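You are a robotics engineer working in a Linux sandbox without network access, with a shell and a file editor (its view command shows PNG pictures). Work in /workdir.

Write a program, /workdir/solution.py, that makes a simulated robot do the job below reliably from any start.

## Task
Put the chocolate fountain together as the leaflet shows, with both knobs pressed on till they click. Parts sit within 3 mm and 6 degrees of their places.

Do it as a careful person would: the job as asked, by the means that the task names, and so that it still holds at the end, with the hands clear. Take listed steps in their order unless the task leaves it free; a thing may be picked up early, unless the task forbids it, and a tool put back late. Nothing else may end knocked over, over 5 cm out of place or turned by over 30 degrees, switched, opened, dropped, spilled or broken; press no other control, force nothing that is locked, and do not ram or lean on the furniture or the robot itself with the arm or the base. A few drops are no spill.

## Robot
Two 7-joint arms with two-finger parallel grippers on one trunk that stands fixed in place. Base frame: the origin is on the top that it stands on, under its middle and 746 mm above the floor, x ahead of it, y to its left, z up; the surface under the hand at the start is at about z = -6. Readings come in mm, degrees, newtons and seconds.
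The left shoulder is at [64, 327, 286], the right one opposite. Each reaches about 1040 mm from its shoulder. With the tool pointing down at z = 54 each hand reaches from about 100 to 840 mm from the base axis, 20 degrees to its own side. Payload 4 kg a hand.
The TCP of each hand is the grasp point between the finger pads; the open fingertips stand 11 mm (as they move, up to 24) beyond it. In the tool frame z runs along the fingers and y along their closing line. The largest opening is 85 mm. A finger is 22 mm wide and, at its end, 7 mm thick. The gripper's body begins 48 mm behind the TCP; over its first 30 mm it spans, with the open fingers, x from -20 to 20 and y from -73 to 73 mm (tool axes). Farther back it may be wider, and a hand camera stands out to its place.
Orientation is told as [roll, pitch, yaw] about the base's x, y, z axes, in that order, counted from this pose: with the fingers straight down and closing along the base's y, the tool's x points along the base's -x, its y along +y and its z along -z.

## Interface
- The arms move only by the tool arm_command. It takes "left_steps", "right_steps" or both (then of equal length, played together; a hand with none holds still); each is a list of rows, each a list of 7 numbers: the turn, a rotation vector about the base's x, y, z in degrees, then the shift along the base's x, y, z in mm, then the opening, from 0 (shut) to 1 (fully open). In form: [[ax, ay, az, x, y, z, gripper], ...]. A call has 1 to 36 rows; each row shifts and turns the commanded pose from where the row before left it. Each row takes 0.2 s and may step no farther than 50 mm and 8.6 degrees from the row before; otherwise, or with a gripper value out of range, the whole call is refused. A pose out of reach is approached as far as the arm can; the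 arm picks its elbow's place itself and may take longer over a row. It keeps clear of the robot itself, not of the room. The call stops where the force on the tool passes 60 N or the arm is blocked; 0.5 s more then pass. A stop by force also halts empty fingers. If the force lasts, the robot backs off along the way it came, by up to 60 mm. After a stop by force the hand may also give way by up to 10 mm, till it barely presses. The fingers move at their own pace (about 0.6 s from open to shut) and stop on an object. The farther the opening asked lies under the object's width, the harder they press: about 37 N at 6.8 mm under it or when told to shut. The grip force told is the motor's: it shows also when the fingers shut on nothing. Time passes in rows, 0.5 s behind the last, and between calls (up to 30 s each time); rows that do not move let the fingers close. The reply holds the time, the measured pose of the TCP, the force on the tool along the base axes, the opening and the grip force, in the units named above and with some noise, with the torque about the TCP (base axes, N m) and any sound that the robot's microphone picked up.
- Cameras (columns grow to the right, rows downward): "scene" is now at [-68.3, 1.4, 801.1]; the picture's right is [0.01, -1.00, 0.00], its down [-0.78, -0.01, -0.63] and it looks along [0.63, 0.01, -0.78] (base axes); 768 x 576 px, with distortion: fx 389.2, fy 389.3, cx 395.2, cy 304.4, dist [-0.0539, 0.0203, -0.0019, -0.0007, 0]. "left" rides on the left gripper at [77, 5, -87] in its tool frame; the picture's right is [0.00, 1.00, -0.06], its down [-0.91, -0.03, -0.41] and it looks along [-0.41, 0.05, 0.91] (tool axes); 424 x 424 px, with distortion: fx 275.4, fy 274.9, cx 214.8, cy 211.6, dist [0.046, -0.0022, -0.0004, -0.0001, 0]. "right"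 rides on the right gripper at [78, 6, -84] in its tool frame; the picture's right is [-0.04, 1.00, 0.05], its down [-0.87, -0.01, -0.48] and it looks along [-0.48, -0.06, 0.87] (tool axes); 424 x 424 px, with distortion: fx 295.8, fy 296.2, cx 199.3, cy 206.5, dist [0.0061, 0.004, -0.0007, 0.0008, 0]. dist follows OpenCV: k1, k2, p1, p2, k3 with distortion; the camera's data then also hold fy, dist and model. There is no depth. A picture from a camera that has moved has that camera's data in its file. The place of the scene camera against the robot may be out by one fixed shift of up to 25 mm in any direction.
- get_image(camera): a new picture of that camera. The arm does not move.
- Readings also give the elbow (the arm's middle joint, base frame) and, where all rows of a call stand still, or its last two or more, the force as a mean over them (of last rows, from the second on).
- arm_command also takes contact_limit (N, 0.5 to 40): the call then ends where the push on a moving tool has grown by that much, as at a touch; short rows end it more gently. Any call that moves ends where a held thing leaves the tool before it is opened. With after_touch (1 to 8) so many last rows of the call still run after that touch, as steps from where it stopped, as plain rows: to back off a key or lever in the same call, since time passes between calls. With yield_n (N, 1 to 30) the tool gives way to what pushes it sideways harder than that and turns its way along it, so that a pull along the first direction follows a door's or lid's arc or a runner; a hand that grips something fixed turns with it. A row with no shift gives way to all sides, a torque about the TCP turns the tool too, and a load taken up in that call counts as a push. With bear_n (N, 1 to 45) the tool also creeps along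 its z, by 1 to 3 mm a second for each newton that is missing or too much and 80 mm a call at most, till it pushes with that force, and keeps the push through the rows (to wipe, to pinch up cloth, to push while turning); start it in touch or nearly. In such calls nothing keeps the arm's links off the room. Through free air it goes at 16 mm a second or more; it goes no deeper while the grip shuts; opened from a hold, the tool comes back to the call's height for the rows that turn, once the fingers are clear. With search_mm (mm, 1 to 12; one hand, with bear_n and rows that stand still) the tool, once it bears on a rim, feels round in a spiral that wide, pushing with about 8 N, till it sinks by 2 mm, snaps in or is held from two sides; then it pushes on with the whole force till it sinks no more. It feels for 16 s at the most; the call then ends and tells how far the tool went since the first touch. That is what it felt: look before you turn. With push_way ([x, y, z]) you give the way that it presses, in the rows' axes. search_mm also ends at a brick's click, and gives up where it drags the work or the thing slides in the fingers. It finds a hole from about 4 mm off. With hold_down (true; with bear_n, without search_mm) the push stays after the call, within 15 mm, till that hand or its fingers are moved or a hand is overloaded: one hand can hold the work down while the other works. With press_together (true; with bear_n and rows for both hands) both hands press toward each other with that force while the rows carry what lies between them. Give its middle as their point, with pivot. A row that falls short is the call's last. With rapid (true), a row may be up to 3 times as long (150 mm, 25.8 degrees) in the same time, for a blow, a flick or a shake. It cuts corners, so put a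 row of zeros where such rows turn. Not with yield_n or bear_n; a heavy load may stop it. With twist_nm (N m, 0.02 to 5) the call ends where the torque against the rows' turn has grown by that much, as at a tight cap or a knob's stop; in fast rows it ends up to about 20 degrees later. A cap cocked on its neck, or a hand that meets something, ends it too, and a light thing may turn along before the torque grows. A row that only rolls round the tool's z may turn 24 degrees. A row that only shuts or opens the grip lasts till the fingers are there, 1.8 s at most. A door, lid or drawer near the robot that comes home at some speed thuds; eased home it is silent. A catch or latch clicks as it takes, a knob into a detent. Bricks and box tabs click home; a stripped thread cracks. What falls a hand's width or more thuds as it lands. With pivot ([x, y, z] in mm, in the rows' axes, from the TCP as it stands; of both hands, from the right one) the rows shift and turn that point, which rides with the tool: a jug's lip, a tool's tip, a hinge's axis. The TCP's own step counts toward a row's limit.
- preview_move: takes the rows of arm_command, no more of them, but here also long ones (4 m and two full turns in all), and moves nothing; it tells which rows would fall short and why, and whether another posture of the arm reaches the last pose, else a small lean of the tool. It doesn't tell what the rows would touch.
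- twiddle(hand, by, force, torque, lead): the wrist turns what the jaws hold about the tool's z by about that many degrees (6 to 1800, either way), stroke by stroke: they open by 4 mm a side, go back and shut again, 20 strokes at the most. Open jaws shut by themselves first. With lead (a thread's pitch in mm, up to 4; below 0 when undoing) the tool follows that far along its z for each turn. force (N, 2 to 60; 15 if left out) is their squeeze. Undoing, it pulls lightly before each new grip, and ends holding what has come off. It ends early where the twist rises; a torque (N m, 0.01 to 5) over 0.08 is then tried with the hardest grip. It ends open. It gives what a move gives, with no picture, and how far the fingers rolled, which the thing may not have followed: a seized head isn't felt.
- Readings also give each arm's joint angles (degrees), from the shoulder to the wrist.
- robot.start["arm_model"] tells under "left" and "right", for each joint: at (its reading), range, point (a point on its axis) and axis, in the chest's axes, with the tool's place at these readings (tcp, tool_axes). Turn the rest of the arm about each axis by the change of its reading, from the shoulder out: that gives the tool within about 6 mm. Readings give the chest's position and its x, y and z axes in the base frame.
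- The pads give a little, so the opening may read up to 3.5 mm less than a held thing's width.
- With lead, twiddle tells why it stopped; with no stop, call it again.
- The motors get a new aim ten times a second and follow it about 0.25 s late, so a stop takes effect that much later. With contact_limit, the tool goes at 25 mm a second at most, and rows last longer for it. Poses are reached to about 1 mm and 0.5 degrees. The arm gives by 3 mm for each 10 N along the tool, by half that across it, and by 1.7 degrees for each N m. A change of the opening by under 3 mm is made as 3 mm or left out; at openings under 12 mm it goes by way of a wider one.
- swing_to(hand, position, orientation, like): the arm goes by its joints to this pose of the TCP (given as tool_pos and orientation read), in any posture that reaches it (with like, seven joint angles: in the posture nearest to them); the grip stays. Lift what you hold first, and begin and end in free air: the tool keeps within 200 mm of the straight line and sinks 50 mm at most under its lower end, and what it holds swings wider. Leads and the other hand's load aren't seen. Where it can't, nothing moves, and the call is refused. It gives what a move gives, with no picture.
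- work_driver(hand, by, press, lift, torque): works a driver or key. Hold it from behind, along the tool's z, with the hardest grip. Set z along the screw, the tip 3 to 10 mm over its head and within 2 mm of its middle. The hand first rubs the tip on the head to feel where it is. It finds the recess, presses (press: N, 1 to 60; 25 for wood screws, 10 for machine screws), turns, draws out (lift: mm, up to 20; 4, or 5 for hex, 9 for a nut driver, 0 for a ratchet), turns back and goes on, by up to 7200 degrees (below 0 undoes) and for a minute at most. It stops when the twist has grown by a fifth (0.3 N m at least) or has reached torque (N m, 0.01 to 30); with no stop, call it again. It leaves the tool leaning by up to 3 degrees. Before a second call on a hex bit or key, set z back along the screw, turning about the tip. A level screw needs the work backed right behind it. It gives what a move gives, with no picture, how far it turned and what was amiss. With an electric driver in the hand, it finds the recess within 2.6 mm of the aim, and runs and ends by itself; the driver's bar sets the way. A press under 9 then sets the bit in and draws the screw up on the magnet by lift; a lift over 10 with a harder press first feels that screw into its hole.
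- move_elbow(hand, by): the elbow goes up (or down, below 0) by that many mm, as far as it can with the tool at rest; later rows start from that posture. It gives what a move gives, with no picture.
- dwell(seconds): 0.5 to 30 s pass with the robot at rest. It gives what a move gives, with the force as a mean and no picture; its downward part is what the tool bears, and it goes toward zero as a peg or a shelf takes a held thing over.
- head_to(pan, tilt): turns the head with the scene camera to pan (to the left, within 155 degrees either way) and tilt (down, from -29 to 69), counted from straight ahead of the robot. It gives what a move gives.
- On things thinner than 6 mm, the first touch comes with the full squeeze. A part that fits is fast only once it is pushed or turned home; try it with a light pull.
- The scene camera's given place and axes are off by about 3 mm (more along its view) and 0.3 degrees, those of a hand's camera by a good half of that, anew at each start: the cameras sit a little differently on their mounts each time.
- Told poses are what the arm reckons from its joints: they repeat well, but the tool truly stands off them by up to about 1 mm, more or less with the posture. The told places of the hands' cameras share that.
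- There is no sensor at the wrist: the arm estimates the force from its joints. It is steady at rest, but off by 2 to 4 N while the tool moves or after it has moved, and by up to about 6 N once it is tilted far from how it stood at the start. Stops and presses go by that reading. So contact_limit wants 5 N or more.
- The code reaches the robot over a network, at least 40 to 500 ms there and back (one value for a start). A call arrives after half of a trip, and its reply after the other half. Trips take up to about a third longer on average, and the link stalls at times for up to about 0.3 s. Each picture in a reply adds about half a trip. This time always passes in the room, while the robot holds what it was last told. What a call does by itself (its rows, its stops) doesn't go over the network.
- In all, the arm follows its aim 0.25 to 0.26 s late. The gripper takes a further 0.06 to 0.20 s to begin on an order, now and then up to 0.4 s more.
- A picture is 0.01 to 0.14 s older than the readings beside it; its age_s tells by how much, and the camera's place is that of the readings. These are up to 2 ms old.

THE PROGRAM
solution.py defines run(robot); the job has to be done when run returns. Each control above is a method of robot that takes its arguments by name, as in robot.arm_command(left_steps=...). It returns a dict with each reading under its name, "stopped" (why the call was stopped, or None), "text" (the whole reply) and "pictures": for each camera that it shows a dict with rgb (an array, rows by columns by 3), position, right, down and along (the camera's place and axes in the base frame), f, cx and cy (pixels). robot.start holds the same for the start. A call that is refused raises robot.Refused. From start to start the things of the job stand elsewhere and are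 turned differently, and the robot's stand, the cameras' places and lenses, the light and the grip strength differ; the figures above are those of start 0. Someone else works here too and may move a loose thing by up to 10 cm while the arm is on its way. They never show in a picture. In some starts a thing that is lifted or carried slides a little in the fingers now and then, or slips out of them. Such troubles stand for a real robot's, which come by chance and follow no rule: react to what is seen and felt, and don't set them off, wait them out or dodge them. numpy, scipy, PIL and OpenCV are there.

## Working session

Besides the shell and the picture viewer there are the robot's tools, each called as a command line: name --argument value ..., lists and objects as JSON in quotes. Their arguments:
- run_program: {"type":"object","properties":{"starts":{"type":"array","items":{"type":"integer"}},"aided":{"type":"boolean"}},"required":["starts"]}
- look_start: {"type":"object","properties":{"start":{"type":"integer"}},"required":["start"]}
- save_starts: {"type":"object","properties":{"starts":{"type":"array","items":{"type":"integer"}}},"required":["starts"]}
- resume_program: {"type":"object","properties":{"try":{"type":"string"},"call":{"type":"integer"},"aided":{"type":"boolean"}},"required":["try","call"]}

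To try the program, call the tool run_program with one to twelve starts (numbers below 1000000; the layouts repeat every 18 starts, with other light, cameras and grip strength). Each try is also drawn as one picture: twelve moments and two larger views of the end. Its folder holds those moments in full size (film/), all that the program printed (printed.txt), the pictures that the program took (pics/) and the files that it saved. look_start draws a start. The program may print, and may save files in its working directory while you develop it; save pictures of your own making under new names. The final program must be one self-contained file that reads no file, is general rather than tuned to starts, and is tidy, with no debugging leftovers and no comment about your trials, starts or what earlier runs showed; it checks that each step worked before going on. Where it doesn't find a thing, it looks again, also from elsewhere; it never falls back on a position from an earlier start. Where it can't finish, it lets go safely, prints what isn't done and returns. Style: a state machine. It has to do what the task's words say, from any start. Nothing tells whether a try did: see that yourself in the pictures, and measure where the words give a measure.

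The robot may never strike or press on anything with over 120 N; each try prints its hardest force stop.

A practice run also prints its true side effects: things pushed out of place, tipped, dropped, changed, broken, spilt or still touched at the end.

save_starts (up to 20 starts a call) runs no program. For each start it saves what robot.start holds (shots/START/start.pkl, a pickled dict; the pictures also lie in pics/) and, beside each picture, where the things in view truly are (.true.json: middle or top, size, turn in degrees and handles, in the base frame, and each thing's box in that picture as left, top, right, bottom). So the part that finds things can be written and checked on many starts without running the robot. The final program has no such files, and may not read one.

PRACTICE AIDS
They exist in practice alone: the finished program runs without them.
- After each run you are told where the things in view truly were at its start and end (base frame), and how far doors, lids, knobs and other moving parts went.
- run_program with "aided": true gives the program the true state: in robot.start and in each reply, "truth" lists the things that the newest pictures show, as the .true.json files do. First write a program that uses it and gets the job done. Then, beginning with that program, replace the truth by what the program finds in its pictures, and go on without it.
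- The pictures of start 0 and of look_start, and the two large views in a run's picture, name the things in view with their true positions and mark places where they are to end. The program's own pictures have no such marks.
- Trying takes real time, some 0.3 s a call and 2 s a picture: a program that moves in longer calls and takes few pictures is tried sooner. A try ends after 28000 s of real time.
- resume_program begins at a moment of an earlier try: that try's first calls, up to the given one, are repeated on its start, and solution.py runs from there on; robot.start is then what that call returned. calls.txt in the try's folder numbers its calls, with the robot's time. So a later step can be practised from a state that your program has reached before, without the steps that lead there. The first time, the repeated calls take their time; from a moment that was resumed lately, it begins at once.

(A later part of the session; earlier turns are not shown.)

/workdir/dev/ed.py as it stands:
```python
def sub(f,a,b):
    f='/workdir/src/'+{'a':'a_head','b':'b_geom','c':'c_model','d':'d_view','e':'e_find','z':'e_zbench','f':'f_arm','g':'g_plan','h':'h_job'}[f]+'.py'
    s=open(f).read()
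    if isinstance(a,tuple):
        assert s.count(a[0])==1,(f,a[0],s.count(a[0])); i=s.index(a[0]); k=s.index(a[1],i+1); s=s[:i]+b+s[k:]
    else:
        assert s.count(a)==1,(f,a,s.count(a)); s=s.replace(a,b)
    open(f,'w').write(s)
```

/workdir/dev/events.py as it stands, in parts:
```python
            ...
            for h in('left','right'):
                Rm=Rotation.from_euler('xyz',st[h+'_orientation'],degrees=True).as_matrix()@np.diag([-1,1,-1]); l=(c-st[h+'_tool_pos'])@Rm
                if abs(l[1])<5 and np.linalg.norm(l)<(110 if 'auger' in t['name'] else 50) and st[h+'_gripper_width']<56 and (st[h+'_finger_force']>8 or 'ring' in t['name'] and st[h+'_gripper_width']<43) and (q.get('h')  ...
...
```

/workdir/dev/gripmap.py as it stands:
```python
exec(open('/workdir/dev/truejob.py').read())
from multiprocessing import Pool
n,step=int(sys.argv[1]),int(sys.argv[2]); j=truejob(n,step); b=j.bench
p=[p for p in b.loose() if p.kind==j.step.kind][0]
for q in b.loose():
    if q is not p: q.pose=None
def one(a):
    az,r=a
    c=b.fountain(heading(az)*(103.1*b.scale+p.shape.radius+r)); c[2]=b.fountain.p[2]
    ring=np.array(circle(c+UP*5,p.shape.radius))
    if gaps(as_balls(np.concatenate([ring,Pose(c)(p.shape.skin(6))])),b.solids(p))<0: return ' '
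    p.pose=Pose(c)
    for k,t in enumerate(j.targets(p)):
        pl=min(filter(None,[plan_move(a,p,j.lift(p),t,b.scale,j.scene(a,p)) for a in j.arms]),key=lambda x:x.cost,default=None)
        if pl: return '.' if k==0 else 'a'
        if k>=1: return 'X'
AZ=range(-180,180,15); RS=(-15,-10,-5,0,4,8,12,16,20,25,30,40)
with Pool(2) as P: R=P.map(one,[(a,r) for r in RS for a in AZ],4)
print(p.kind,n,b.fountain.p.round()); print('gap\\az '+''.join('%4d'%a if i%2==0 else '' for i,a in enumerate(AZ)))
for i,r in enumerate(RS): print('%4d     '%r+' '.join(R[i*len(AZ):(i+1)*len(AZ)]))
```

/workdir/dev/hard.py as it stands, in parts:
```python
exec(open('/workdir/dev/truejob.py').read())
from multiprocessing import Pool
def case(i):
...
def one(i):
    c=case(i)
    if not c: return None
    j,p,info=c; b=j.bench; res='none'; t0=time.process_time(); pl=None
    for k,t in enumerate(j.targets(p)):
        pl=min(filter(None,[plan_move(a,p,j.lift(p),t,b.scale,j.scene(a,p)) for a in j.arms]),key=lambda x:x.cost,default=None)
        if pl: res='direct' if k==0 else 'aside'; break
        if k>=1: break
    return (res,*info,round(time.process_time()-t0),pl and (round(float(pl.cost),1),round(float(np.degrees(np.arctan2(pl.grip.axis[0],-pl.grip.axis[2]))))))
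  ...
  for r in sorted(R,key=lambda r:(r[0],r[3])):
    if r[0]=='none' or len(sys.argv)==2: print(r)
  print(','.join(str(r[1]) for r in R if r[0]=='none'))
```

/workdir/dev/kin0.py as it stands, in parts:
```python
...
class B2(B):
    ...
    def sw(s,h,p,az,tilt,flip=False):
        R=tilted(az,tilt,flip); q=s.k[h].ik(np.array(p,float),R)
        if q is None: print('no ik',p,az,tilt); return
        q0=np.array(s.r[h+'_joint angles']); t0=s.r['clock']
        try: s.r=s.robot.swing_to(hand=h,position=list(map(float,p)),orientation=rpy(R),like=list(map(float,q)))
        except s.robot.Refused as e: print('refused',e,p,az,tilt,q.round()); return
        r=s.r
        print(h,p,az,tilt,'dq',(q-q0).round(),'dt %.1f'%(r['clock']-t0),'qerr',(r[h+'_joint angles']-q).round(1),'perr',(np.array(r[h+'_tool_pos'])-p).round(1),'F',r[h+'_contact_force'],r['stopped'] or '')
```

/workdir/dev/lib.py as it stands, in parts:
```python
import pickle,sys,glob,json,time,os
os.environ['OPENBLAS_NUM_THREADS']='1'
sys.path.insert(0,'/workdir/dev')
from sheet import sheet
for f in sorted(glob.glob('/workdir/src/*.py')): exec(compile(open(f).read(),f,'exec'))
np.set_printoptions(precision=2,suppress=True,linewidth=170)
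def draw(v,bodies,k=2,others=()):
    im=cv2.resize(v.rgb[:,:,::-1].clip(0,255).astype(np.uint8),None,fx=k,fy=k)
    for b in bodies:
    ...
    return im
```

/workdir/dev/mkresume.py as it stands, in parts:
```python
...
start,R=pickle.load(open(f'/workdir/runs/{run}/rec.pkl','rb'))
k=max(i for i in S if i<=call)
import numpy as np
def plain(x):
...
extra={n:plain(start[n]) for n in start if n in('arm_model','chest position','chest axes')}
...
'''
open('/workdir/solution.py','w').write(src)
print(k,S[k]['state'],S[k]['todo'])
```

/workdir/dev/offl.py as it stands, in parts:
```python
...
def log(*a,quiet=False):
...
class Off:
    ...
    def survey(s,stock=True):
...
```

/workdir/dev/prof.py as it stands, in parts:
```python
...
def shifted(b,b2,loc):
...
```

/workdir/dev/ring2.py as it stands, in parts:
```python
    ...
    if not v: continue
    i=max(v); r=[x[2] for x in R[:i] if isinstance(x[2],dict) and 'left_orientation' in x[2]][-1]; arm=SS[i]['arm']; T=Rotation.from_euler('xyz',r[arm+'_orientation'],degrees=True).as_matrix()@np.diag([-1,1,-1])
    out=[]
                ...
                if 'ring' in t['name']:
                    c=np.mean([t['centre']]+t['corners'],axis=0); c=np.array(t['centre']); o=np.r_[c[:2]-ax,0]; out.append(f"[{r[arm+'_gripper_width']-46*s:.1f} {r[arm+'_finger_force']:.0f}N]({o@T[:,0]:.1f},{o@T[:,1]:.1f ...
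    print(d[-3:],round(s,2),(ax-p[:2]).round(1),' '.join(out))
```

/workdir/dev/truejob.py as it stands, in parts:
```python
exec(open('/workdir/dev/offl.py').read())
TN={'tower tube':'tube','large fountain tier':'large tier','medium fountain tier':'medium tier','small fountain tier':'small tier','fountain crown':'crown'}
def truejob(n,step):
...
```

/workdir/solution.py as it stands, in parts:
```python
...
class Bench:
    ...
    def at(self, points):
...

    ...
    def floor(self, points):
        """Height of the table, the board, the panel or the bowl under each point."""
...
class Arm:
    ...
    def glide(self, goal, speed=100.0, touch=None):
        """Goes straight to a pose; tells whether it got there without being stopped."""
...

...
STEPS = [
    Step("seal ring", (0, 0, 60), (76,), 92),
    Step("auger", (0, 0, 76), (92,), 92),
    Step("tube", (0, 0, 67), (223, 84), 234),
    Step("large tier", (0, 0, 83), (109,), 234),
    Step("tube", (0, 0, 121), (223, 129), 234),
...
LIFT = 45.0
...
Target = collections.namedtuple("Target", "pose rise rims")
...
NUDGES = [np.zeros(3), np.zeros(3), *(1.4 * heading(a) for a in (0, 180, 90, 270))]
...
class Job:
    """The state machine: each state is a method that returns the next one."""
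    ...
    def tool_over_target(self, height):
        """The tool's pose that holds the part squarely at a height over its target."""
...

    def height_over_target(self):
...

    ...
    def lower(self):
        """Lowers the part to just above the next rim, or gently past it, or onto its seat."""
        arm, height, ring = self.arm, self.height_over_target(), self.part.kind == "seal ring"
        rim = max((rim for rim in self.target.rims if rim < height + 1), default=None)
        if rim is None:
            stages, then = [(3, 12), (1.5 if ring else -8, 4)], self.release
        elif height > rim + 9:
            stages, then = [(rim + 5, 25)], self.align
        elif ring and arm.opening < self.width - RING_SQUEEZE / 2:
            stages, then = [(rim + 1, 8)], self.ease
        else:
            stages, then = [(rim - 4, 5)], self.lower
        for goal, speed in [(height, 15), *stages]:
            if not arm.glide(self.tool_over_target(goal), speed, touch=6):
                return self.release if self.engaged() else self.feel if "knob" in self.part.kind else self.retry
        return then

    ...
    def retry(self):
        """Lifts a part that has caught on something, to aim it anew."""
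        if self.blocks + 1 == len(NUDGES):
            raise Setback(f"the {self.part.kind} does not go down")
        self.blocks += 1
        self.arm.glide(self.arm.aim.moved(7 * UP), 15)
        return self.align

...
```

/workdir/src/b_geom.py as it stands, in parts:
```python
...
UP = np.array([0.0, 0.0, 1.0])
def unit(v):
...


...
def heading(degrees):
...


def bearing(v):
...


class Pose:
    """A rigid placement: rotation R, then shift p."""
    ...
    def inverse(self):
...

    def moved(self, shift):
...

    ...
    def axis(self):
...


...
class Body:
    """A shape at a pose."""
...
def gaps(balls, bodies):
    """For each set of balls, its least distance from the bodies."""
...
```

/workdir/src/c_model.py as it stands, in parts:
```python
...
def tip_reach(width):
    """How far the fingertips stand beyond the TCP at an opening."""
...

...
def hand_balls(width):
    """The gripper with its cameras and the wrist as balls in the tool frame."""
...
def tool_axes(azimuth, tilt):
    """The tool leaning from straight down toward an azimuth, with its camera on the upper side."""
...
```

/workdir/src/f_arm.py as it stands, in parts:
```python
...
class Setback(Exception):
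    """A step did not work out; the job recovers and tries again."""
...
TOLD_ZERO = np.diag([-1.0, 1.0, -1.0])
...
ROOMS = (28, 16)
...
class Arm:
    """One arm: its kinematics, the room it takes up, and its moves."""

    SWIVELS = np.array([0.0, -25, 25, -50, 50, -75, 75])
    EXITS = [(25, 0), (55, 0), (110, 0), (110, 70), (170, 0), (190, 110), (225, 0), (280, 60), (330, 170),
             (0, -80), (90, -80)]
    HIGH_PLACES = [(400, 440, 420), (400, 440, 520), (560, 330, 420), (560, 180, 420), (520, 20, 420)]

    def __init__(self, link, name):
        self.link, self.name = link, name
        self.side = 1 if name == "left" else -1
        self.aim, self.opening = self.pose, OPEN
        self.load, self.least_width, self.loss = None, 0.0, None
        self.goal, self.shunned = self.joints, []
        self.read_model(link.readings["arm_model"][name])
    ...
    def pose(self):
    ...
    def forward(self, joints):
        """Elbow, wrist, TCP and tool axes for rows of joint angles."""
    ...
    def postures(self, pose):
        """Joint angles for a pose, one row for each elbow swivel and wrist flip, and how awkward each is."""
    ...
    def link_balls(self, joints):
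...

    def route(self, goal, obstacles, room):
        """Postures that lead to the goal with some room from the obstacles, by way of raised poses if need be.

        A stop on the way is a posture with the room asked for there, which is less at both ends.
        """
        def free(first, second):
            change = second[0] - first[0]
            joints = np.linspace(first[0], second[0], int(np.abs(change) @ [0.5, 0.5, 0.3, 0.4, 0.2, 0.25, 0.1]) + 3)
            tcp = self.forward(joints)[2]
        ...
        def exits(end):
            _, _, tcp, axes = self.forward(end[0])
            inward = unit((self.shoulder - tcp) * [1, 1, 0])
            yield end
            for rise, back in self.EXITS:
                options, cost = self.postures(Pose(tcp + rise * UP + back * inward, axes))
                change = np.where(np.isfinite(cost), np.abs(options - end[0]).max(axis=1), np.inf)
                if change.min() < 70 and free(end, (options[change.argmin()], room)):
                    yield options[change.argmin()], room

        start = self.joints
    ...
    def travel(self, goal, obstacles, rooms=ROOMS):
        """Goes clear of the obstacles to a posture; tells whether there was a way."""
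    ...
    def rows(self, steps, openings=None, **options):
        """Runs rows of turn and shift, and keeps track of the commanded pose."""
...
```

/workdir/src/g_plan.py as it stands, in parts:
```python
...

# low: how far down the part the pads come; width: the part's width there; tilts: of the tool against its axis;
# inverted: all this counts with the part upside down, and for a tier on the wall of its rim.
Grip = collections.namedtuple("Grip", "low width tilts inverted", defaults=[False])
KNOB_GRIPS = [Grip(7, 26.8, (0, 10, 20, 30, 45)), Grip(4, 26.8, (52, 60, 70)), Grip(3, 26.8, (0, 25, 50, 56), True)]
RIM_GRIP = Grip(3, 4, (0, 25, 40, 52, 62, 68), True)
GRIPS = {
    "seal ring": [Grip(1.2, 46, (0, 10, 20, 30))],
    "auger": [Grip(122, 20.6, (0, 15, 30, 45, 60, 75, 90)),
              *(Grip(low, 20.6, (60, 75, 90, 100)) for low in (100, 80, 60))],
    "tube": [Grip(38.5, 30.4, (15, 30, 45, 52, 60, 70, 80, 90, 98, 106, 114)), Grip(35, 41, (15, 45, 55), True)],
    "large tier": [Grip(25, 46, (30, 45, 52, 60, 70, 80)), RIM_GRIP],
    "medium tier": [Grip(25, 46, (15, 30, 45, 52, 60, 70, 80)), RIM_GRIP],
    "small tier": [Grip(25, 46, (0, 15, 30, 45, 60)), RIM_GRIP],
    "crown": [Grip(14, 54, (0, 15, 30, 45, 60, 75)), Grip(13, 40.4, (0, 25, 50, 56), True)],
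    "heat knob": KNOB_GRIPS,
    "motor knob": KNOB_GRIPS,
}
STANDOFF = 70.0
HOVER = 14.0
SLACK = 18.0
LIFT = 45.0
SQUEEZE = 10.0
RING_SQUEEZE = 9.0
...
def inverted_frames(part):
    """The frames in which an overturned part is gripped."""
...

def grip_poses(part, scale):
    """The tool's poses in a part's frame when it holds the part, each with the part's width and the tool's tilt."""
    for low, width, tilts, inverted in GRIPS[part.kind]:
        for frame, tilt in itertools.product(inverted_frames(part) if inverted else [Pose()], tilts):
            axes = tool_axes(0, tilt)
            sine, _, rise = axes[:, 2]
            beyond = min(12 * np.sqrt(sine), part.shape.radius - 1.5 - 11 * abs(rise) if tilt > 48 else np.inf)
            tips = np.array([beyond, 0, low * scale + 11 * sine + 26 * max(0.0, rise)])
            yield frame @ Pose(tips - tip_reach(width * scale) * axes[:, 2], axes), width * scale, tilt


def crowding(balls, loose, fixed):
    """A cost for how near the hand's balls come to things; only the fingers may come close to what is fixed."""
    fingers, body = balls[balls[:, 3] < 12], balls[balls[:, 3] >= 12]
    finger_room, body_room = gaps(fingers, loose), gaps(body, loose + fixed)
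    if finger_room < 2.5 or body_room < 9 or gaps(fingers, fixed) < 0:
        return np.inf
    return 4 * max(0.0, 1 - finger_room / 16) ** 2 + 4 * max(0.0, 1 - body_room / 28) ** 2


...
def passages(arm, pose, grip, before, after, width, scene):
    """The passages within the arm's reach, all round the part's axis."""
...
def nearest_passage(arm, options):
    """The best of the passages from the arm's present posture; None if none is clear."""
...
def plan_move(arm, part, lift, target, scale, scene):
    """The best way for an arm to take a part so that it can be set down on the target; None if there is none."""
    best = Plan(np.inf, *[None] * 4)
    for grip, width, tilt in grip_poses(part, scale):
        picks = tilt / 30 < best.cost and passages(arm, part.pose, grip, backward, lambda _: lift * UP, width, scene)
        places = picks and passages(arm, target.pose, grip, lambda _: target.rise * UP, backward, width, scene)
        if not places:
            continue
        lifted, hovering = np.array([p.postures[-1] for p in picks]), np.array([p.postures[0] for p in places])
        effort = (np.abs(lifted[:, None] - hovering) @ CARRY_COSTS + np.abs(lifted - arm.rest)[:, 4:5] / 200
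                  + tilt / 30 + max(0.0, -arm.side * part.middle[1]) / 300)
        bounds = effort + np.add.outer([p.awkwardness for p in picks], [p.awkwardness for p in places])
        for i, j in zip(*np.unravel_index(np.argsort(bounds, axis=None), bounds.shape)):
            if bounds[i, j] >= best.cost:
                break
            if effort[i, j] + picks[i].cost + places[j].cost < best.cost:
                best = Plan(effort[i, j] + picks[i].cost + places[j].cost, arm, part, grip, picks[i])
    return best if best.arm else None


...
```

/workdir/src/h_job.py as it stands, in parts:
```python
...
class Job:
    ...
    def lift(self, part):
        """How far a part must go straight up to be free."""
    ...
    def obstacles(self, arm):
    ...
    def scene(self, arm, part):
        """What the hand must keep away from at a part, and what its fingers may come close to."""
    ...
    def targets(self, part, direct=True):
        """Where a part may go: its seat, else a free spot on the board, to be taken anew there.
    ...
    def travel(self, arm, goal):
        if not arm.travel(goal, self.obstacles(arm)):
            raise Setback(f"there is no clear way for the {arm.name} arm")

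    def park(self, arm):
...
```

View /tmp/s1.png

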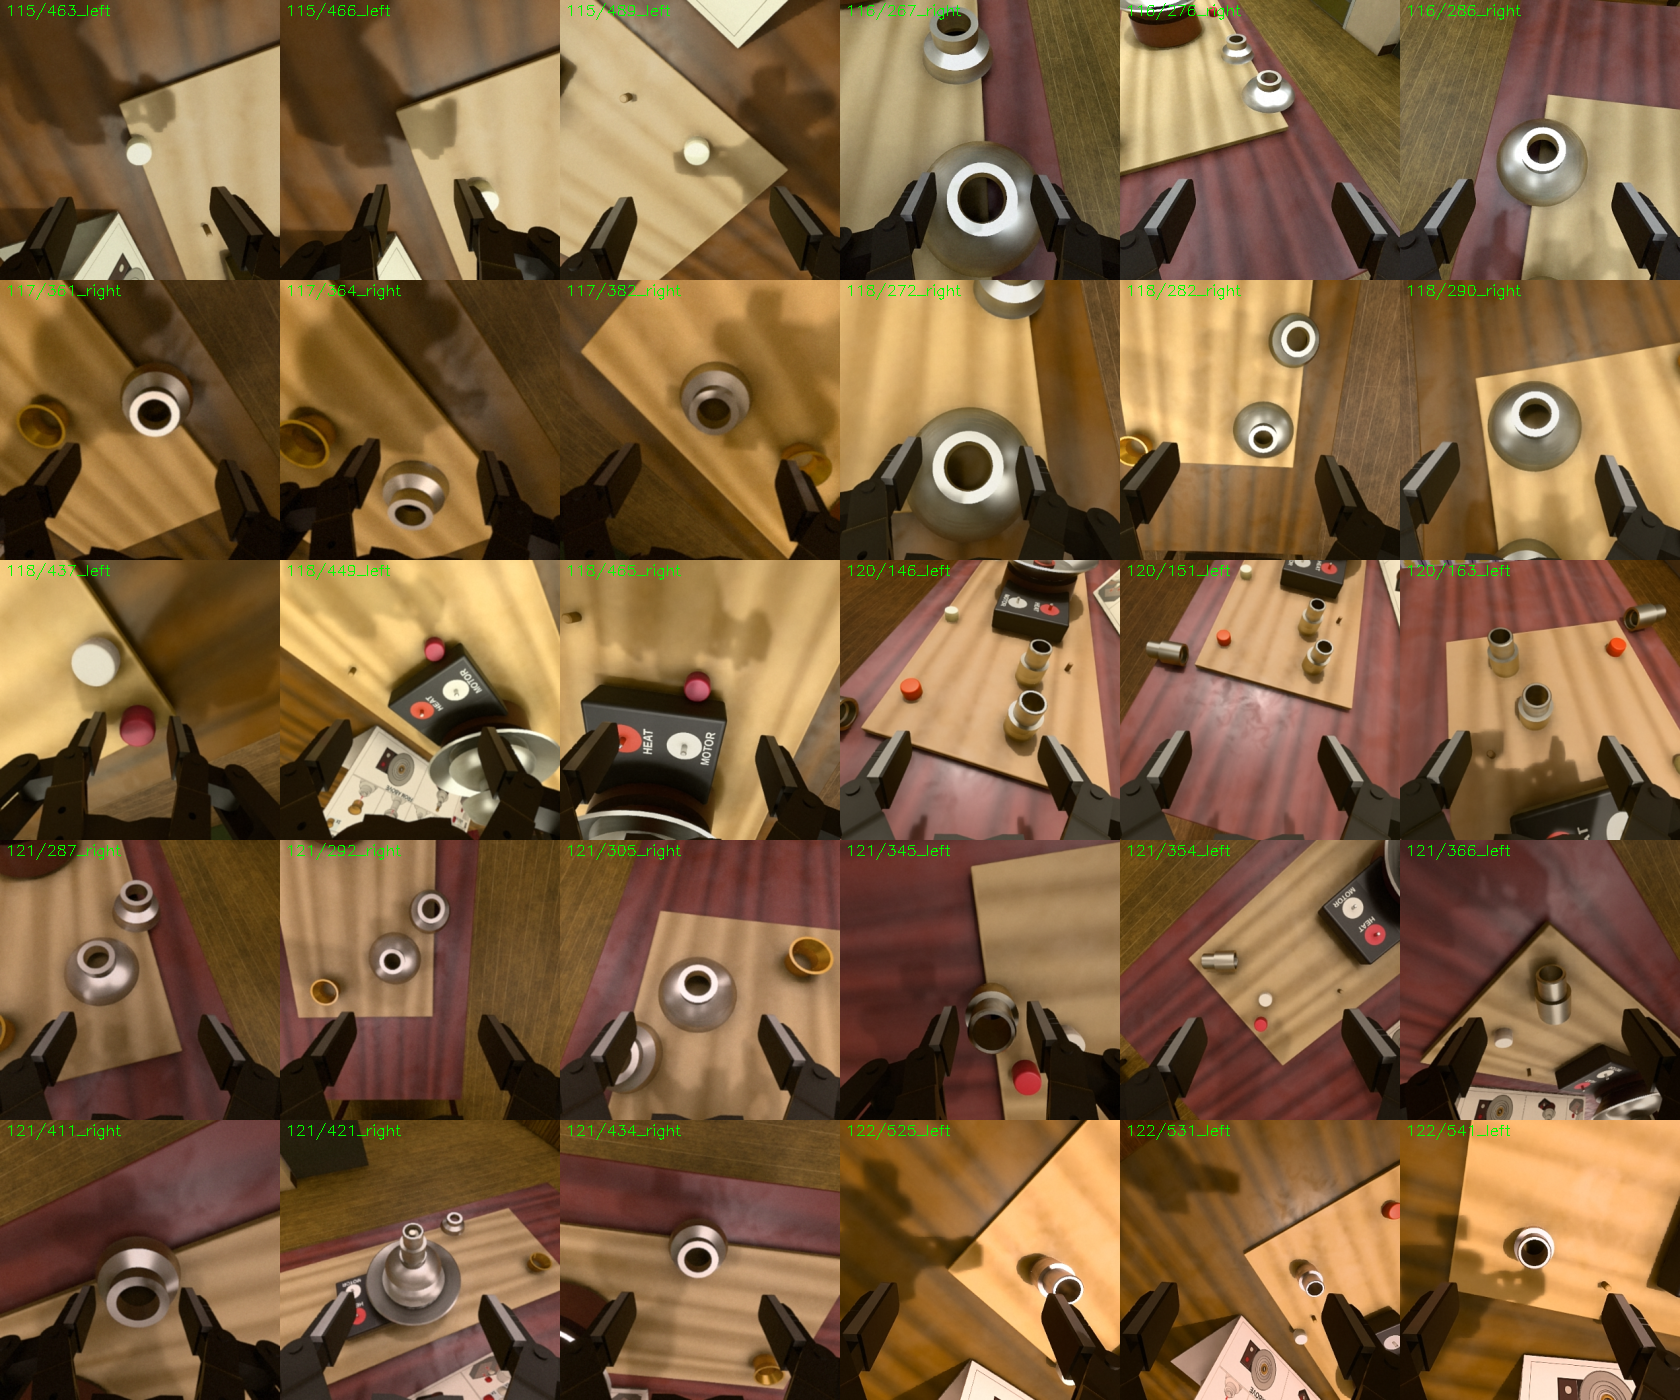

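```bash
cd /workdir && cat > /tmp/e1.py <<'EOF'
exec(open('/workdir/dev/ed.py').read())
sub('g',('# low: how far down the part','STANDOFF = '),'''# low: how far down the part the pads come; width: the part's width there; tilts: of the tool against its axis;
# makeshifts: more tilts, for where none of those will do; inverted: all this counts with the part upside down,
# and for a tier on the wall of its rim.
BACK_TILTS = (-10, -20, -30, -38)
Grip = collections.namedtuple("Grip", "low width tilts inverted makeshifts", defaults=[False, BACK_TILTS])
KNOB_GRIPS = [Grip(7, 26.8, (0, 10, 20, 30, 45)), Grip(4, 26.8, (52, 60, 70), makeshifts=()),
              Grip(3, 26.8, (0, 25, 50, 56), True)]
RIM_GRIP = Grip(3, 4, (0, 25, 40, 52, 62, 68), True)
GRIPS = {
    "seal ring": [Grip(1.2, 46, (0, 10, 20, 30), makeshifts=(40, 48, *BACK_TILTS))],
    "auger": [Grip(122, 20.6, (0, 15, 30, 45, 60, 75, 90)),
              *(Grip(low, 20.6, (60, 75, 90, 100), makeshifts=()) for low in (100, 80, 60))],
    "tube": [Grip(38.5, 30.4, (15, 30, 45, 52, 60, 70, 80, 90, 98, 106, 114)), Grip(35, 41, (15, 45, 55), True)],
    "large tier": [Grip(25, 46, (30, 45, 52, 60, 70, 80)), RIM_GRIP],
    "medium tier": [Grip(25, 46, (15, 30, 45, 52, 60, 70, 80)), RIM_GRIP],
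    "small tier": [Grip(25, 46, (0, 15, 30, 45, 60)), RIM_GRIP],
    "crown": [Grip(14, 54, (0, 15, 30, 45, 60, 75)), Grip(13, 40.4, (0, 25, 50, 56), True)],
    "heat knob": KNOB_GRIPS,
    "motor knob": KNOB_GRIPS,
}
MAKESHIFT_COST = 10.0
''')
sub('g',('def grip_poses','def crowding'),'''def grip_poses(part, scale):
    """The tool's poses in a part's frame when it holds the part, each with the part's width there and a cost."""
    for low, width, tilts, inverted, makeshifts in GRIPS[part.kind]:
        for frame, tilt in itertools.product(inverted_frames(part) if inverted else [Pose()], tilts + makeshifts):
            axes = tool_axes(0, tilt)
            sine, rise = abs(axes[0, 2]), axes[2, 2]
            beyond = min(12 * np.sqrt(sine), part.shape.radius - 1.5 - 11 * abs(rise) if tilt > 48 else np.inf)
            tips = np.array([np.sign(tilt) * beyond, 0, low * scale + 11 * sine + 26 * max(0.0, rise)])
            cost = abs(tilt) / 30 + MAKESHIFT_COST * (tilt in makeshifts)
            yield frame @ Pose(tips - tip_reach(width * scale) * axes[:, 2], axes), width * scale, cost


''')
sub('g','''    for grip, width, tilt in grip_poses(part, scale):
        picks = tilt / 30 < best.cost and''','''    for grip, width, cost in grip_poses(part, scale):
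        picks = cost < best.cost and''')
sub('g','''+ tilt / 30 + max(0.0''','''+ cost + max(0.0''')
EOF
python3 /tmp/e1.py; time python3 dev/hard.py 10,23,47,65,94,100,292,331,380,389,421,440,493,509,688,747,770,778,800,815,920
```

```text
[(('heat knob', 'direct'), 1), (('heat knob', 'none'), 2), (('motor knob', 'direct'), 1), (('motor knob', 'none'), 4), (('seal ring', 'direct'), 9), (('seal ring', 'none'), 2), (('tube', 'direct'), 1), (('tube', 'none'), 1)]
('direct', 770, 111, 'heat knob', 4, 0, 'Revolved', [92.0, 77.0], [600.0, 54.0], 10, (13.1, -20))
('direct', 778, 101, 'motor knob', 5, 0, 'Revolved', [116.0, -39.0], [683.0, -122.0], 7, (13.6, -10))
('direct', 23, 102, 'seal ring', 14, 0, 'auger', [-105.0, 297.0], [515.0, 226.0], 6, (12.9, -30))
('direct', 47, 108, 'seal ring', 9, 0, 'auger', [-76.0, 271.0], [412.0, 260.0], 8, (12.4, -30))
('direct', 65, 108, 'seal ring', 6, 0, 'leaflet', [-223.0, 317.0], [265.0, 289.0], 7, (20.8, 48))
('direct', 94, 101, 'seal ring', 7, 0, 'auger', [-67.0, 248.0], [515.0, 153.0], 8, (12.3, -30))
('direct', 331, 104, 'seal ring', 39, 23, 'heat knob', [171.0, 307.0], [820.0, 66.0], 0, (14.0, 40))
('direct', 389, 108, 'seal ring', 16, 0, 'leaflet', [-235.0, 327.0], [252.0, 297.0], 7, (18.4, 48))
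('direct', 421, 104, 'seal ring', 60, 33, 'Revolved', [178.0, 246.0], [790.0, 15.0], 1, (14.3, 40))
('direct', 440, 105, 'seal ring', 10, 31, 'tube', [170.0, 332.0], [767.0, 259.0], 0, (13.5, 40))
('direct', 800, 105, 'seal ring', 40, 31, 'tube', [168.0, 278.0], [759.0, 206.0], 0, (13.5, 40))
('direct', 920, 99, 'tube', 3, 0, 'Revolved', [122.0, 28.0], [646.0, 17.0], 7, (12.6, -10))
('none', 10, 107, 'heat knob', 4, 0, 'Revolved', [103.0, 63.0], [682.0, -63.0], 14, None)
('none', 100, 107, 'heat knob', 4, 0, 'Revolved', [112.0, 45.0], [690.0, -80.0], 14, None)
('none', 292, 101, 'motor knob', 4, 0, 'Revolved', [120.0, -14.0], [688.0, -99.0], 13, None)
('none', 493, 104, 'motor knob', 8, 0, 'Block', [-86.0, 90.0], [498.0, 53.0], 19, None)
('none', 509, 102, 'motor knob', 13, 0, 'Revolved', [93.0, 91.0], [684.0, 16.0], 13, None)
('none', 815, 102, 'motor knob', 14, 0, 'Revolved', [129.0, 20.0], [712.0, -53.0], 13, None)
('none', 688, 101, 'seal ring', 10, 0, 'leaflet', [-164.0, 200.0], [422.0, 109.0], 17, None)
('none', 747, 106, 'seal ring', 3, 0, 'motor knob', [85.0, 460.0], [720.0, 309.0], 8, None)
('none', 380, 99, 'tube', 6, 0, 'Revolved', [129.0, 11.0], [650.0, -1.0], 14, None)
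10,100,292,380,493,509,688,747,815
real	1m36.074s
user	3m8.397s
sys	0m1.117s
```

```bash
cd /workdir && cat > /tmp/t4.py <<'EOF'
import sys
src=open('/workdir/dev/hard.py').read().split("if __name__")[0]; exec(src)
def rooms(P,slack):
    loose,fixed=P.scene
    first,_,tool,last=P.path
    st=[(hand_balls(round(P.width+slack)),tool.moved((end.p-tool.p)*sh)) for end in (first,last) for sh in (0,.15,.35,.6,1)]
    balls=np.concatenate([np.c_[pose(l[:,:3]),l[:,3]] for l,pose in st]); f,b=balls[balls[:,3]<12],balls[balls[:,3]>=12]
    return float(gaps(f,loose)),float(gaps(f,fixed[2:])),float(gaps(b,loose+fixed)),float(gaps(P.arm.link_balls(P.postures),loose+fixed).min())
def ex(i):
    j,p,info=case(i); b=j.bench; low,width=GRIPS[p.kind][0][:2]; s=b.scale; out=[]
    for tilt,slide in [(t,sl) for t in (-30,-20,-15,-10,-5,0,10,20,30,45,60) for sl in ((0,-7,7) if abs(t)<=20 else (0,))]:
        axes=tool_axes(0,tilt); sine=abs(axes[0,2]); tips=np.array([slide or np.sign(tilt)*12*np.sqrt(sine),0,low*s+11*sine]); g=Pose(tips-tip_reach(width*s)*axes[:,2],axes)
        for a in j.arms:
            for P in passages(a,p.pose,g,backward,lambda _:45*UP,width*s,j.scene(a,p)):
                for slack in (18,8):
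                    r=rooms(P,slack); out.append((round(min(r[0]-2.5,r[1],r[2]-9,r[3]-12),1),tilt,slide,slack,a.name,round(bearing(P.pose.R[:,0])),np.round(r,1).tolist()))
    out.sort(reverse=True)
    return info,[next(o for o in out if c(o)) for c in (lambda o:o[2]==0 and o[3]==18,lambda o:o[3]==18,lambda o:o[2]==0,lambda o:True)]
with Pool(2) as P:
    for info,o in P.map(ex,[10,100,292,380,493,509,688,747,815],1):
        print(info)
        for x in o: print('    ',x)
EOF
time python3 /tmp/t4.py
```

```text
(10, 107, 'heat knob', 4, 0, 'Revolved', [103.0, 63.0], [682.0, -63.0])
     (-3.3, 45, 0, 18, 'left', -110, [60.0, -3.3, 22.6, 41.1])
     (5.0, -5, 7, 18, 'right', 30, [60.0, 14.4, 14.0, 44.4])
     (-1.7, 45, 0, 8, 'left', -110, [60.0, -1.7, 22.6, 41.1])
     (5.0, -5, 7, 18, 'right', 30, [60.0, 14.4, 14.0, 44.4])
(100, 107, 'heat knob', 4, 0, 'Revolved', [112.0, 45.0], [690.0, -80.0])
     (-3.4, -5, 0, 18, 'right', 20, [60.0, 4.8, 5.6, 42.1])
     (5.3, -5, 7, 18, 'right', 20, [60.0, 14.4, 14.3, 40.4])
     (-3.4, -5, 0, 18, 'right', 20, [60.0, 4.8, 5.6, 42.1])
     (5.3, -5, 7, 18, 'right', 20, [60.0, 14.4, 14.3, 40.4])
(292, 101, 'motor knob', 4, 0, 'Revolved', [120.0, -14.0], [688.0, -99.0])
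     (-3.8, -5, 0, 18, 'right', -10, [60.0, 3.9, 5.2, 27.3])
     (5.1, -5, 7, 18, 'right', -10, [60.0, 13.7, 14.1, 20.9])
     (-3.8, -5, 0, 18, 'right', -10, [60.0, 3.9, 5.2, 27.3])
     (5.1, -5, 7, 18, 'right', -10, [60.0, 13.7, 14.1, 20.9])
(380, 99, 'tube', 6, 0, 'Revolved', [129.0, 11.0], [650.0, -1.0])
     (12.8, -5, 0, 18, 'right', 0, [60.0, 12.8, 28.8, 35.1])
     (22.7, -5, 7, 18, 'left', 0, [60.0, 22.7, 38.4, 40.4])
     (12.8, -5, 0, 18, 'right', 0, [60.0, 12.8, 28.8, 35.1])
     (22.7, -5, 7, 18, 'left', 0, [60.0, 22.7, 38.4, 40.4])
(493, 104, 'motor knob', 8, 0, 'Block', [-86.0, 90.0], [498.0, 53.0])
     (-0.3, 30, 0, 18, 'right', -50, [60.0, -0.3, 19.8, 40.6])
     (9.0, 20, -7, 18, 'right', -60, [59.0, 9.0, 19.4, 43.3])
     (0.1, 30, 0, 8, 'right', -50, [60.0, 0.1, 19.8, 40.6])
     (10.4, 20, -7, 8, 'right', -60, [60.0, 10.4, 19.4, 43.3])
(509, 102, 'motor knob', 13, 0, 'Revolved', [93.0, 91.0], [684.0, 16.0])
     (-1.3, -5, 0, 18, 'left', 20, [58.7, 0.7, 7.7, 15.4])
     (4.0, 0, 7, 18, 'right', 30, [57.4, 4.5, 13.0, 43.2])
     (-0.4, -5, 0, 8, 'left', 30, [55.1, -0.4, 10.9, 20.4])
     (4.6, -5, 7, 8, 'left', 40, [58.3, 4.6, 21.9, 19.5])
(688, 101, 'seal ring', 10, 0, 'leaflet', [-164.0, 200.0], [422.0, 109.0])
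     (5.3, 60, 0, 18, 'left', -80, [7.8, 50.1, 15.5, 43.6])
     (8.2, 0, 7, 18, 'right', -110, [16.8, 32.4, 17.2, 42.1])
     (5.3, 60, 0, 18, 'left', -80, [7.8, 50.1, 15.5, 43.6])
     (8.2, 0, 7, 18, 'right', -110, [16.8, 32.4, 17.2, 42.1])
(747, 106, 'seal ring', 3, 0, 'motor knob', [85.0, 460.0], [720.0, 309.0])
     (27.5, 10, 0, 18, 'left', -170, [30.0, 60.0, 40.3, 53.8])
     (31.1, 10, -7, 18, 'left', 10, [34.3, 60.0, 40.1, 45.7])
     (27.5, 10, 0, 18, 'left', -170, [30.0, 60.0, 40.3, 53.8])
     (31.1, 10, -7, 18, 'left', 10, [34.3, 60.0, 40.1, 45.7])
(815, 102, 'motor knob', 14, 0, 'Revolved', [129.0, 20.0], [712.0, -53.0])
     (-0.1, 0, 0, 18, 'right', 0, [60.0, 10.2, 8.9, 43.7])
     (6.2, 0, 7, 18, 'right', 0, [60.0, 17.0, 15.2, 53.6])
     (-0.1, 0, 0, 18, 'right', 0, [60.0, 10.2, 8.9, 43.7])
     (6.2, 0, 7, 18, 'right', 0, [60.0, 17.0, 15.2, 53.6])
real	1m45.999s
user	3m15.853s
sys	0m0.084s
```

```bash
cd /workdir && cat > /tmp/e1.py <<'EOF'
exec(open('/workdir/dev/ed.py').read())
sub('g',('# low: how far down the part','    "auger": [Grip(122'),'''# low: how far down the part the pads come; width: the part's width there; tilts: of the tool against its axis;
# inverted: all this counts with the part upside down, and for a tier on the wall of its rim; makeshifts: other
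# tilts for cramped or far places, each with how far the middle of the pads' ends lies beyond the part's axis.
MAKESHIFTS = ((20, -6.5), (10, -6.5), (0, -6.5), (0, 6.5), (-6, 6.5), (-14, 6.5), (-24, 2), (-35, -6))
RING_MAKESHIFTS = ((50, 10.5), (40, 9.5), (0, -5), (0, 5), (-10, -5), (-20, -7), (-30, -8.5))
Grip = collections.namedtuple("Grip", "low width tilts inverted makeshifts", defaults=[False, MAKESHIFTS])
KNOB_GRIPS = [Grip(7, 26.8, (0, 10, 20, 30, 45), makeshifts=()), Grip(4, 26.8, (52, 60, 70)),
              Grip(3, 26.8, (0, 25, 50, 56), True)]
RIM_GRIP = Grip(3, 4, (0, 25, 40, 52, 62, 68), True, ())
GRIPS = {
    "seal ring": [Grip(1.2, 46, (0, 10, 20, 30), makeshifts=RING_MAKESHIFTS)],
''')
sub('g',('def grip_poses','def crowding'),'''def grip_poses(part, scale):
    """The tool's poses in a part's frame when it holds the part, each with the part's width there and a cost."""
    for low, width, tilts, inverted, makeshifts in GRIPS[part.kind]:
        options = [(tilt, None, 0) for tilt in tilts] + [(*makeshift, MAKESHIFT_COST) for makeshift in makeshifts]
        for frame, (tilt, beyond, cost) in itertools.product(inverted_frames(part) if inverted else [Pose()], options):
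            axes = tool_axes(0, tilt)
            sine, rise = abs(axes[0, 2]), axes[2, 2]
            if beyond is None:
                beyond = min(12 * np.sqrt(sine), part.shape.radius - 1.5 - 11 * abs(rise) if tilt > 48 else np.inf)
            tips = np.array([beyond, 0, low * scale + 11 * sine + 26 * max(0.0, rise)])
            yield frame @ Pose(tips - tip_reach(width * scale) * axes[:, 2], axes), width * scale, cost + abs(tilt) / 30


''')
EOF
python3 /tmp/e1.py
cat >> dev/truejob.py <<'EOF'
def put(arm,joints,width=85):
    _,_,tcp,ax=arm.forward(joints); r=arm.link.readings; n=arm.name
    r[n+'_joint angles']=joints; r[n+'_tool_pos']=tcp; r[n+'_orientation']=Rotation.from_matrix(ax@TOLD_ZERO).as_euler('xyz',degrees=True); r[n+'_gripper_width']=width
def trial(j,p,most=2):
    b=j.bench
    for a in j.arms: put(a,a.rest); a.load=None; a.shunned=[]
    for k,t in enumerate(j.targets(p)):
        pl=min(filter(None,[plan_move(a,p,j.lift(p),t,b.scale,j.scene(a,p)) for a in j.arms]),key=lambda x:x.cost,default=None)
        if pl: break
        if k+1>=most: return 'none',None
    a=pl.arm; info=(round(float(pl.cost),1),a.name,round(float(np.degrees(np.arctan2(pl.grip.axis[0],-pl.grip.axis[2])))))
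    if not any(a.route(pl.pick.postures[0],j.obstacles(a),r) for r in ROOMS): return 'in',info
    pose,p.pose=p.pose,None
    try:
        a.load=Body(p.shape,pl.grip.inverse()); put(a,pl.pick.postures[-1],pl.pick.width)
        place=nearest_passage(a,passages(a,t.pose,pl.grip,lambda _:t.rise*UP,backward,pl.pick.width,j.scene(a,p)))
        if not any(a.route(place.postures[0],j.obstacles(a),r) for r in ROOMS): return 'out',info
    finally: p.pose=pose; a.load=None
    return 'direct' if k==0 else 'aside',info
EOF
python3 - <<'EOF'
import re
s=open('/workdir/dev/gripmap.py').read()
i=s.index("    for k,t in enumerate"); k=s.index("AZ=")
s=s[:i]+"    r,info=trial(j,p)\n    return {'direct':'m' if info and info[0]>11 else '.','aside':'a','none':'X','in':'I','out':'O'}[r]\n"+s[k:]
s=s.replace("AZ=range(-180,180,15); RS=(-15,-10,-5,0,4,8,12,16,20,25,30,40)","AZ=range(-180,180,15); RS=(-15,-5,3,8,14,22)")
open('/workdir/dev/gripmap.py','w').write(s)
s=open('/workdir/dev/hard.py').read()
i=s.index("    for k,t in enumerate"); k=s.index("if __name__")
s=s[:i]+"    res,pl=trial(j,p,4)\n    return (res,*info,round(time.process_time()-t0),pl)\n"+s[k:]
s=s.replace("r[0]=='none'","r[0] in('none','in','out')")
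open('/workdir/dev/hard.py','w').write(s)
EOF
time python3 dev/hard.py 10,23,47,65,94,100,292,331,380,389,421,440,493,509,688,747,770,778,800,815,920; time python3 dev/gripmap.py 119 10
```

```text
[(('heat knob', 'direct'), 2), (('heat knob', 'none'), 1), (('motor knob', 'direct'), 3), (('motor knob', 'out'), 2), (('seal ring', 'direct'), 10), (('seal ring', 'none'), 1), (('tube', 'direct'), 2)]
('direct', 10, 107, 'heat knob', 4, 0, 'Revolved', [103.0, 63.0], [682.0, -63.0], 11, (14.2, 'left', 20))
('direct', 770, 111, 'heat knob', 4, 0, 'Revolved', [92.0, 77.0], [600.0, 54.0], 12, (11.5, 'left', -14))
('direct', 493, 104, 'motor knob', 8, 0, 'Block', [-86.0, 90.0], [498.0, 53.0], 11, (11.6, 'left', -14))
('direct', 509, 102, 'motor knob', 13, 0, 'Revolved', [93.0, 91.0], [684.0, 16.0], 11, (12.1, 'left', 0))
('direct', 815, 102, 'motor knob', 14, 0, 'Revolved', [129.0, 20.0], [712.0, -53.0], 10, (12.9, 'right', 0))
('direct', 23, 102, 'seal ring', 14, 0, 'auger', [-105.0, 297.0], [515.0, 226.0], 8, (12.9, 'left', -30))
('direct', 47, 108, 'seal ring', 9, 0, 'auger', [-76.0, 271.0], [412.0, 260.0], 9, (12.4, 'left', -30))
('direct', 65, 108, 'seal ring', 6, 0, 'leaflet', [-223.0, 317.0], [265.0, 289.0], 8, (21.1, 'left', 40))
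('direct', 94, 101, 'seal ring', 7, 0, 'auger', [-67.0, 248.0], [515.0, 153.0], 10, (12.3, 'left', -30))
('direct', 331, 104, 'seal ring', 39, 23, 'heat knob', [171.0, 307.0], [820.0, 66.0], 1, (14.0, 'left', 40))
('direct', 389, 108, 'seal ring', 16, 0, 'leaflet', [-235.0, 327.0], [252.0, 297.0], 8, (18.6, 'left', 40))
('direct', 421, 104, 'seal ring', 60, 33, 'Revolved', [178.0, 246.0], [790.0, 15.0], 1, (14.3, 'right', 40))
('direct', 440, 105, 'seal ring', 10, 31, 'tube', [170.0, 332.0], [767.0, 259.0], 1, (13.5, 'left', 40))
('direct', 688, 101, 'seal ring', 10, 0, 'leaflet', [-164.0, 200.0], [422.0, 109.0], 11, (15.4, 'right', 0))
('direct', 800, 105, 'seal ring', 40, 31, 'tube', [168.0, 278.0], [759.0, 206.0], 1, (13.5, 'left', 40))
('direct', 380, 99, 'tube', 6, 0, 'Revolved', [129.0, 11.0], [650.0, -1.0], 7, (10.7, 'left', 0))
('direct', 920, 99, 'tube', 3, 0, 'Revolved', [122.0, 28.0], [646.0, 17.0], 8, (10.8, 'left', 0))
('none', 100, 107, 'heat knob', 4, 0, 'Revolved', [112.0, 45.0], [690.0, -80.0], 36, None)
('none', 747, 106, 'seal ring', 3, 0, 'motor knob', [85.0, 460.0], [720.0, 309.0], 18, None)
('out', 292, 101, 'motor knob', 4, 0, 'Revolved', [120.0, -14.0], [688.0, -99.0], 11, (13.2, 'right', -6))
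('out', 778, 101, 'motor knob', 5, 0, 'Revolved', [116.0, -39.0], [683.0, -122.0], 11, (12.3, 'right', -6))
100,292,747,778
Still running in the background as job /tmp/bash_jobs.1000/e0264f28d5f6 (pid 13568).
real	1m45.127s
user	3m24.010s
sys	0m0.707s
```

```bash
tail -8 /tmp/bash_jobs.1000/e0264f28d5f6/stdout
```

```text
motor knob 119 [574. -84.  12.]
gap\az -180-150-120 -90 -60 -30   0  30  60  90 120 150
 -15     X X X . . . O O O O X X X X X               X X
  -5     O O O O . O . . . . O X X X X X           X O O
   3     O O O O O . . . . . O O O X m X           O O O
   8     O . O O . . . . . . . O O X . m           O O O
  14     . . . O . . . . . . . . . . . m           O O .
  22     . . . . . . . . . . . . . . . .           . . .
```

```bash
cd /workdir && cat > /tmp/e1.py <<'EOF'
exec(open('/workdir/dev/ed.py').read())
sub('f','''            _, _, tcp, axes = self.forward(end[0])
            inward = unit((self.shoulder - tcp) * [1, 1, 0])
            yield end
            for rise, back in self.EXITS:
                options, cost = self.postures(Pose(tcp + rise * UP + back * inward, axes))
                change = np.where(np.isfinite(cost), np.abs(options - end[0]).max(axis=1), np.inf)
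                if change.min() < 70 and free(end, (options[change.argmin()], room)):
                    yield options[change.argmin()], room
''','''            inward = unit((self.shoulder - self.forward(end[0])[2]) * [1, 1, 0])
            yield end
            for posture in self.shifted(end[0], [rise * UP + back * inward for rise, back in self.EXITS]):
                if free(end, (posture, room)):
                    yield posture, room
''')
sub('f','''    def route(self, goal, obstacles, room):''','''    def shifted(self, joints, shifts):
        """The postures near a given one that have the tool shifted in these ways, where there are any."""
        _, _, tcp, axes = self.forward(joints)
        for shift in shifts:
            options, cost = self.postures(Pose(tcp + shift, axes))
            change = np.where(np.isfinite(cost), np.abs(options - joints).max(axis=1), np.inf)
            if change.min() < 70:
                yield options[change.argmin()]

    def way_out(self, obstacles):
        """Short shifts of the tool that lead from a cramped place, each to where there is most room."""
        way = [self.joints]
        while len(way) < 30:
            postures = np.array([way[-1], *self.shifted(way[-1], self.SIDESTEPS)])
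            room = gaps(self.balls(postures), obstacles)
            if room.argmax() == 0 or room[0] > ROOMS[0] + 10:
                break
            way.append(postures[room.argmax()])
        return np.diff(self.forward(np.array(way))[2], axis=0)

    def route(self, goal, obstacles, room):''')
sub('f','''    HIGH_PLACES =''','''    SIDESTEPS = 5 * unit([UP, *(heading(azimuth) + rise * UP for azimuth in range(0, 360, 30) for rise in (0, 1))])
    HIGH_PLACES =''')
sub('h','''        if not arm.travel(goal, self.obstacles(arm)):
            raise Setback(f"there is no clear way for the {arm.name} arm")
''','''        """Takes an arm to a posture; if it is hemmed in, it first edges out."""
        obstacles = self.obstacles(arm)
        if not arm.travel(goal, obstacles):
            steps = [np.r_[0, 0, 0, shift] for shift in arm.way_out(obstacles)]
            log("edge out", len(steps))
            if not steps or arm.rows(steps, contact_limit=10)["stopped"] or not arm.travel(goal, obstacles):
                raise Setback(f"there is no clear way for the {arm.name} arm")
''')
s=open('/workdir/dev/truejob.py').read()
s=s.replace("""        if not any(a.route(place.postures[0],j.obstacles(a),r) for r in ROOMS): return 'out',info
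""","""        if not any(a.route(place.postures[0],j.obstacles(a),r) for r in ROOMS):
            w=a.way_out(j.obstacles(a)); info+=(len(w),w.sum(0).round().tolist())
            if len(w): put(a,next(a.shifted(a.joints,[w.sum(0)]),a.joints),pl.pick.width)
            if not any(a.route(place.postures[0],j.obstacles(a),r) for r in ROOMS): return 'out',info
            return 'edge',info
""")
open('/workdir/dev/truejob.py','w').write(s)
s=open('/workdir/dev/gripmap.py').read().replace("'aside':'a'","'aside':'a','edge':'e'").replace("    return {'direct'","    if r in('in','out'): print(a,r,info)\n    return {'direct'")
open('/workdir/dev/gripmap.py','w').write(s)
EOF
python3 /tmp/e1.py; time python3 dev/gripmap.py 119 10;  python3 dev/hard.py 292,778
```

```text
Still running in the background as job /tmp/bash_jobs.1000/921ca367101c (pid 13741).
```

```bash
cat /tmp/bash_jobs.1000/921ca367101c/stdout /tmp/bash_jobs.1000/921ca367101c/stderr
```

```text
motor knob 119 [574. -84.  12.]
gap\az -180-150-120 -90 -60 -30   0  30  60  90 120 150
 -15     X X X . . . e e e e X X X X X               X X
  -5     e e e e . e . . . . e X X X X X           X e e
   3     e e e e e . . . . . e e e X m X           e e e
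   8     e . e e . . . . . . . e e X . m           e e e
  14     . . . e . . . . . . . . . . . m           e e .
  22     . . . . . . . . . . . . . . . .           . . .
[(('motor knob', 'edge'), 2)]
('edge', 292, 101, 'motor knob', 4, 0, 'Revolved', [120.0, -14.0], [688.0, -99.0], 11, (13.2, 'right', -6, 18, [2.0, -80.0, 14.0]))
('edge', 778, 101, 'motor knob', 5, 0, 'Revolved', [116.0, -39.0], [683.0, -122.0], 11, (12.3, 'right', -6, 12, [6.0, -52.0, 4.0]))


real	9m44.328s
user	19m12.962s
sys	0m0.941s
```

```bash
cd /workdir && cat > /tmp/e1.py <<'EOF'
exec(open('/workdir/dev/ed.py').read())
sub('h','''            if not arm.glide(self.tool_over_target(goal), speed, touch=6):''','''            if not arm.glide(self.tool_over_target(goal), speed, touch=6) or self.height_over_target() > goal + 2.9:''')
sub('h',('        """Lifts a part that has caught on something','        self.blocks += 1'),'''        """Lifts a part that has caught on something, to aim it anew; a twisted ring is at last left in the bowl."""
        if self.blocks + 1 == len(NUDGES):
            if self.part.kind == "seal ring":
                return self.release
            raise Setback(f"the {self.part.kind} does not go down")
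''')
EOF
python3 /tmp/e1.py
cat > dev/mkresume2.py <<'EOF'
# resume from a run without debug data: RUN STEPS_DONE ARM [extra.py]
exec(open('/workdir/dev/offl.py').read())
run,done,arm=sys.argv[1],int(sys.argv[2]),sys.argv[3]
o=Off(run); o.survey(True); b=o.job.bench
for st in STEPS[:done]:
    p=[p for p in b.parts if p.kind==st.kind and not p.seated][0]; p.seated=True; p.pose=Pose(b.at(st.seat))
pp=lambda p:None if p is None else (p.p.tolist(),p.R.tolist())
S=dict(fountain=pp(b.fountain),scale=float(b.scale),mounts={k:pp(v) for k,v in b.mounts.items()},tints={k:v.tolist() for k,v in b.board_tints.items()},
  leaflet=[(x.shape.low.tolist(),x.shape.high.tolist(),pp(x.pose)) for x in b.leaflet],parts=[(p.kind,pp(p.pose),p.seated) for p in b.parts],arm=arm,
  part=[i for i,p in enumerate(b.parts) if p.kind==STEPS[done].kind and not p.seated][0],todo=11-done)
t=open('/workdir/dev/mkresume.py').read(); start=o.start; S={0:S}; k=0
exec(t[t.index('import numpy'):t.index("open('/workdir/solution.py'")])
open('/workdir/solution.py','w').write(src+''.join(open(f).read() for f in sys.argv[4:]))
EOF
cat > dev/cramp.py <<'EOF'

_targets=Job.targets; _release=Job.release
def targets(self,part,direct=True):
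    b=self.bench; todo=_CR.get(part.kind,[])
    if todo:
        az,gap=todo[0]; c=b.fountain(heading(az)*(103.1*b.scale+part.shape.radius+gap)); c[2]=b.floor(c[None]+30*(b.fountain.R@heading(az)))[0] if gap>25 else b.fountain.p[2]
        yield Target(Pose(c),LIFT if gap>25 else 100,[])
    yield from _targets(self,part,direct)
def release(self):
    if _CR.get(self.part.kind): log('CRAMP',_CR[self.part.kind].pop(0),self.target.pose.p); self.setbacks=0
    return _release(self)
Job.targets=targets; Job.release=release
EOF
echo "_CR={'motor knob':[(-45,3),(150,6),(45,10),(-150,3)]}" > /tmp/cr.py
python3 dev/mkresume2.py 032_start119 10 right dev/cramp.py /tmp/cr.py; grep -n get_image runs/032_start119/calls.txt | awk -F'[: ]' '{printf "%s(%s) ",$2,$3}' | tr ' ' '\n' | sed -n 118,140p | tr '\n' ' '; ls runs/032_start119/pics/*.png | tail -n +4 | grep -n 553_
```

```text
460(1024.5) 463(1029.5) 465(1032.8) 472(1055.8) 473(1056.4) 476(1060.5) 477(1061.1) 484(1079.3) 485(1079.9) 502(1127.0) 505(1132.0) 509(1141.9) 512(1149.3) 516(1166.7) 518(1175.3) 523(1216.4) 528(1229.7) 532(1240.4) 536(1249.9) 540(1260.5) 543(1267.9) 547(1277.5) 550(1290.0) 127:runs/032_start119/pics/553_right.png
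```

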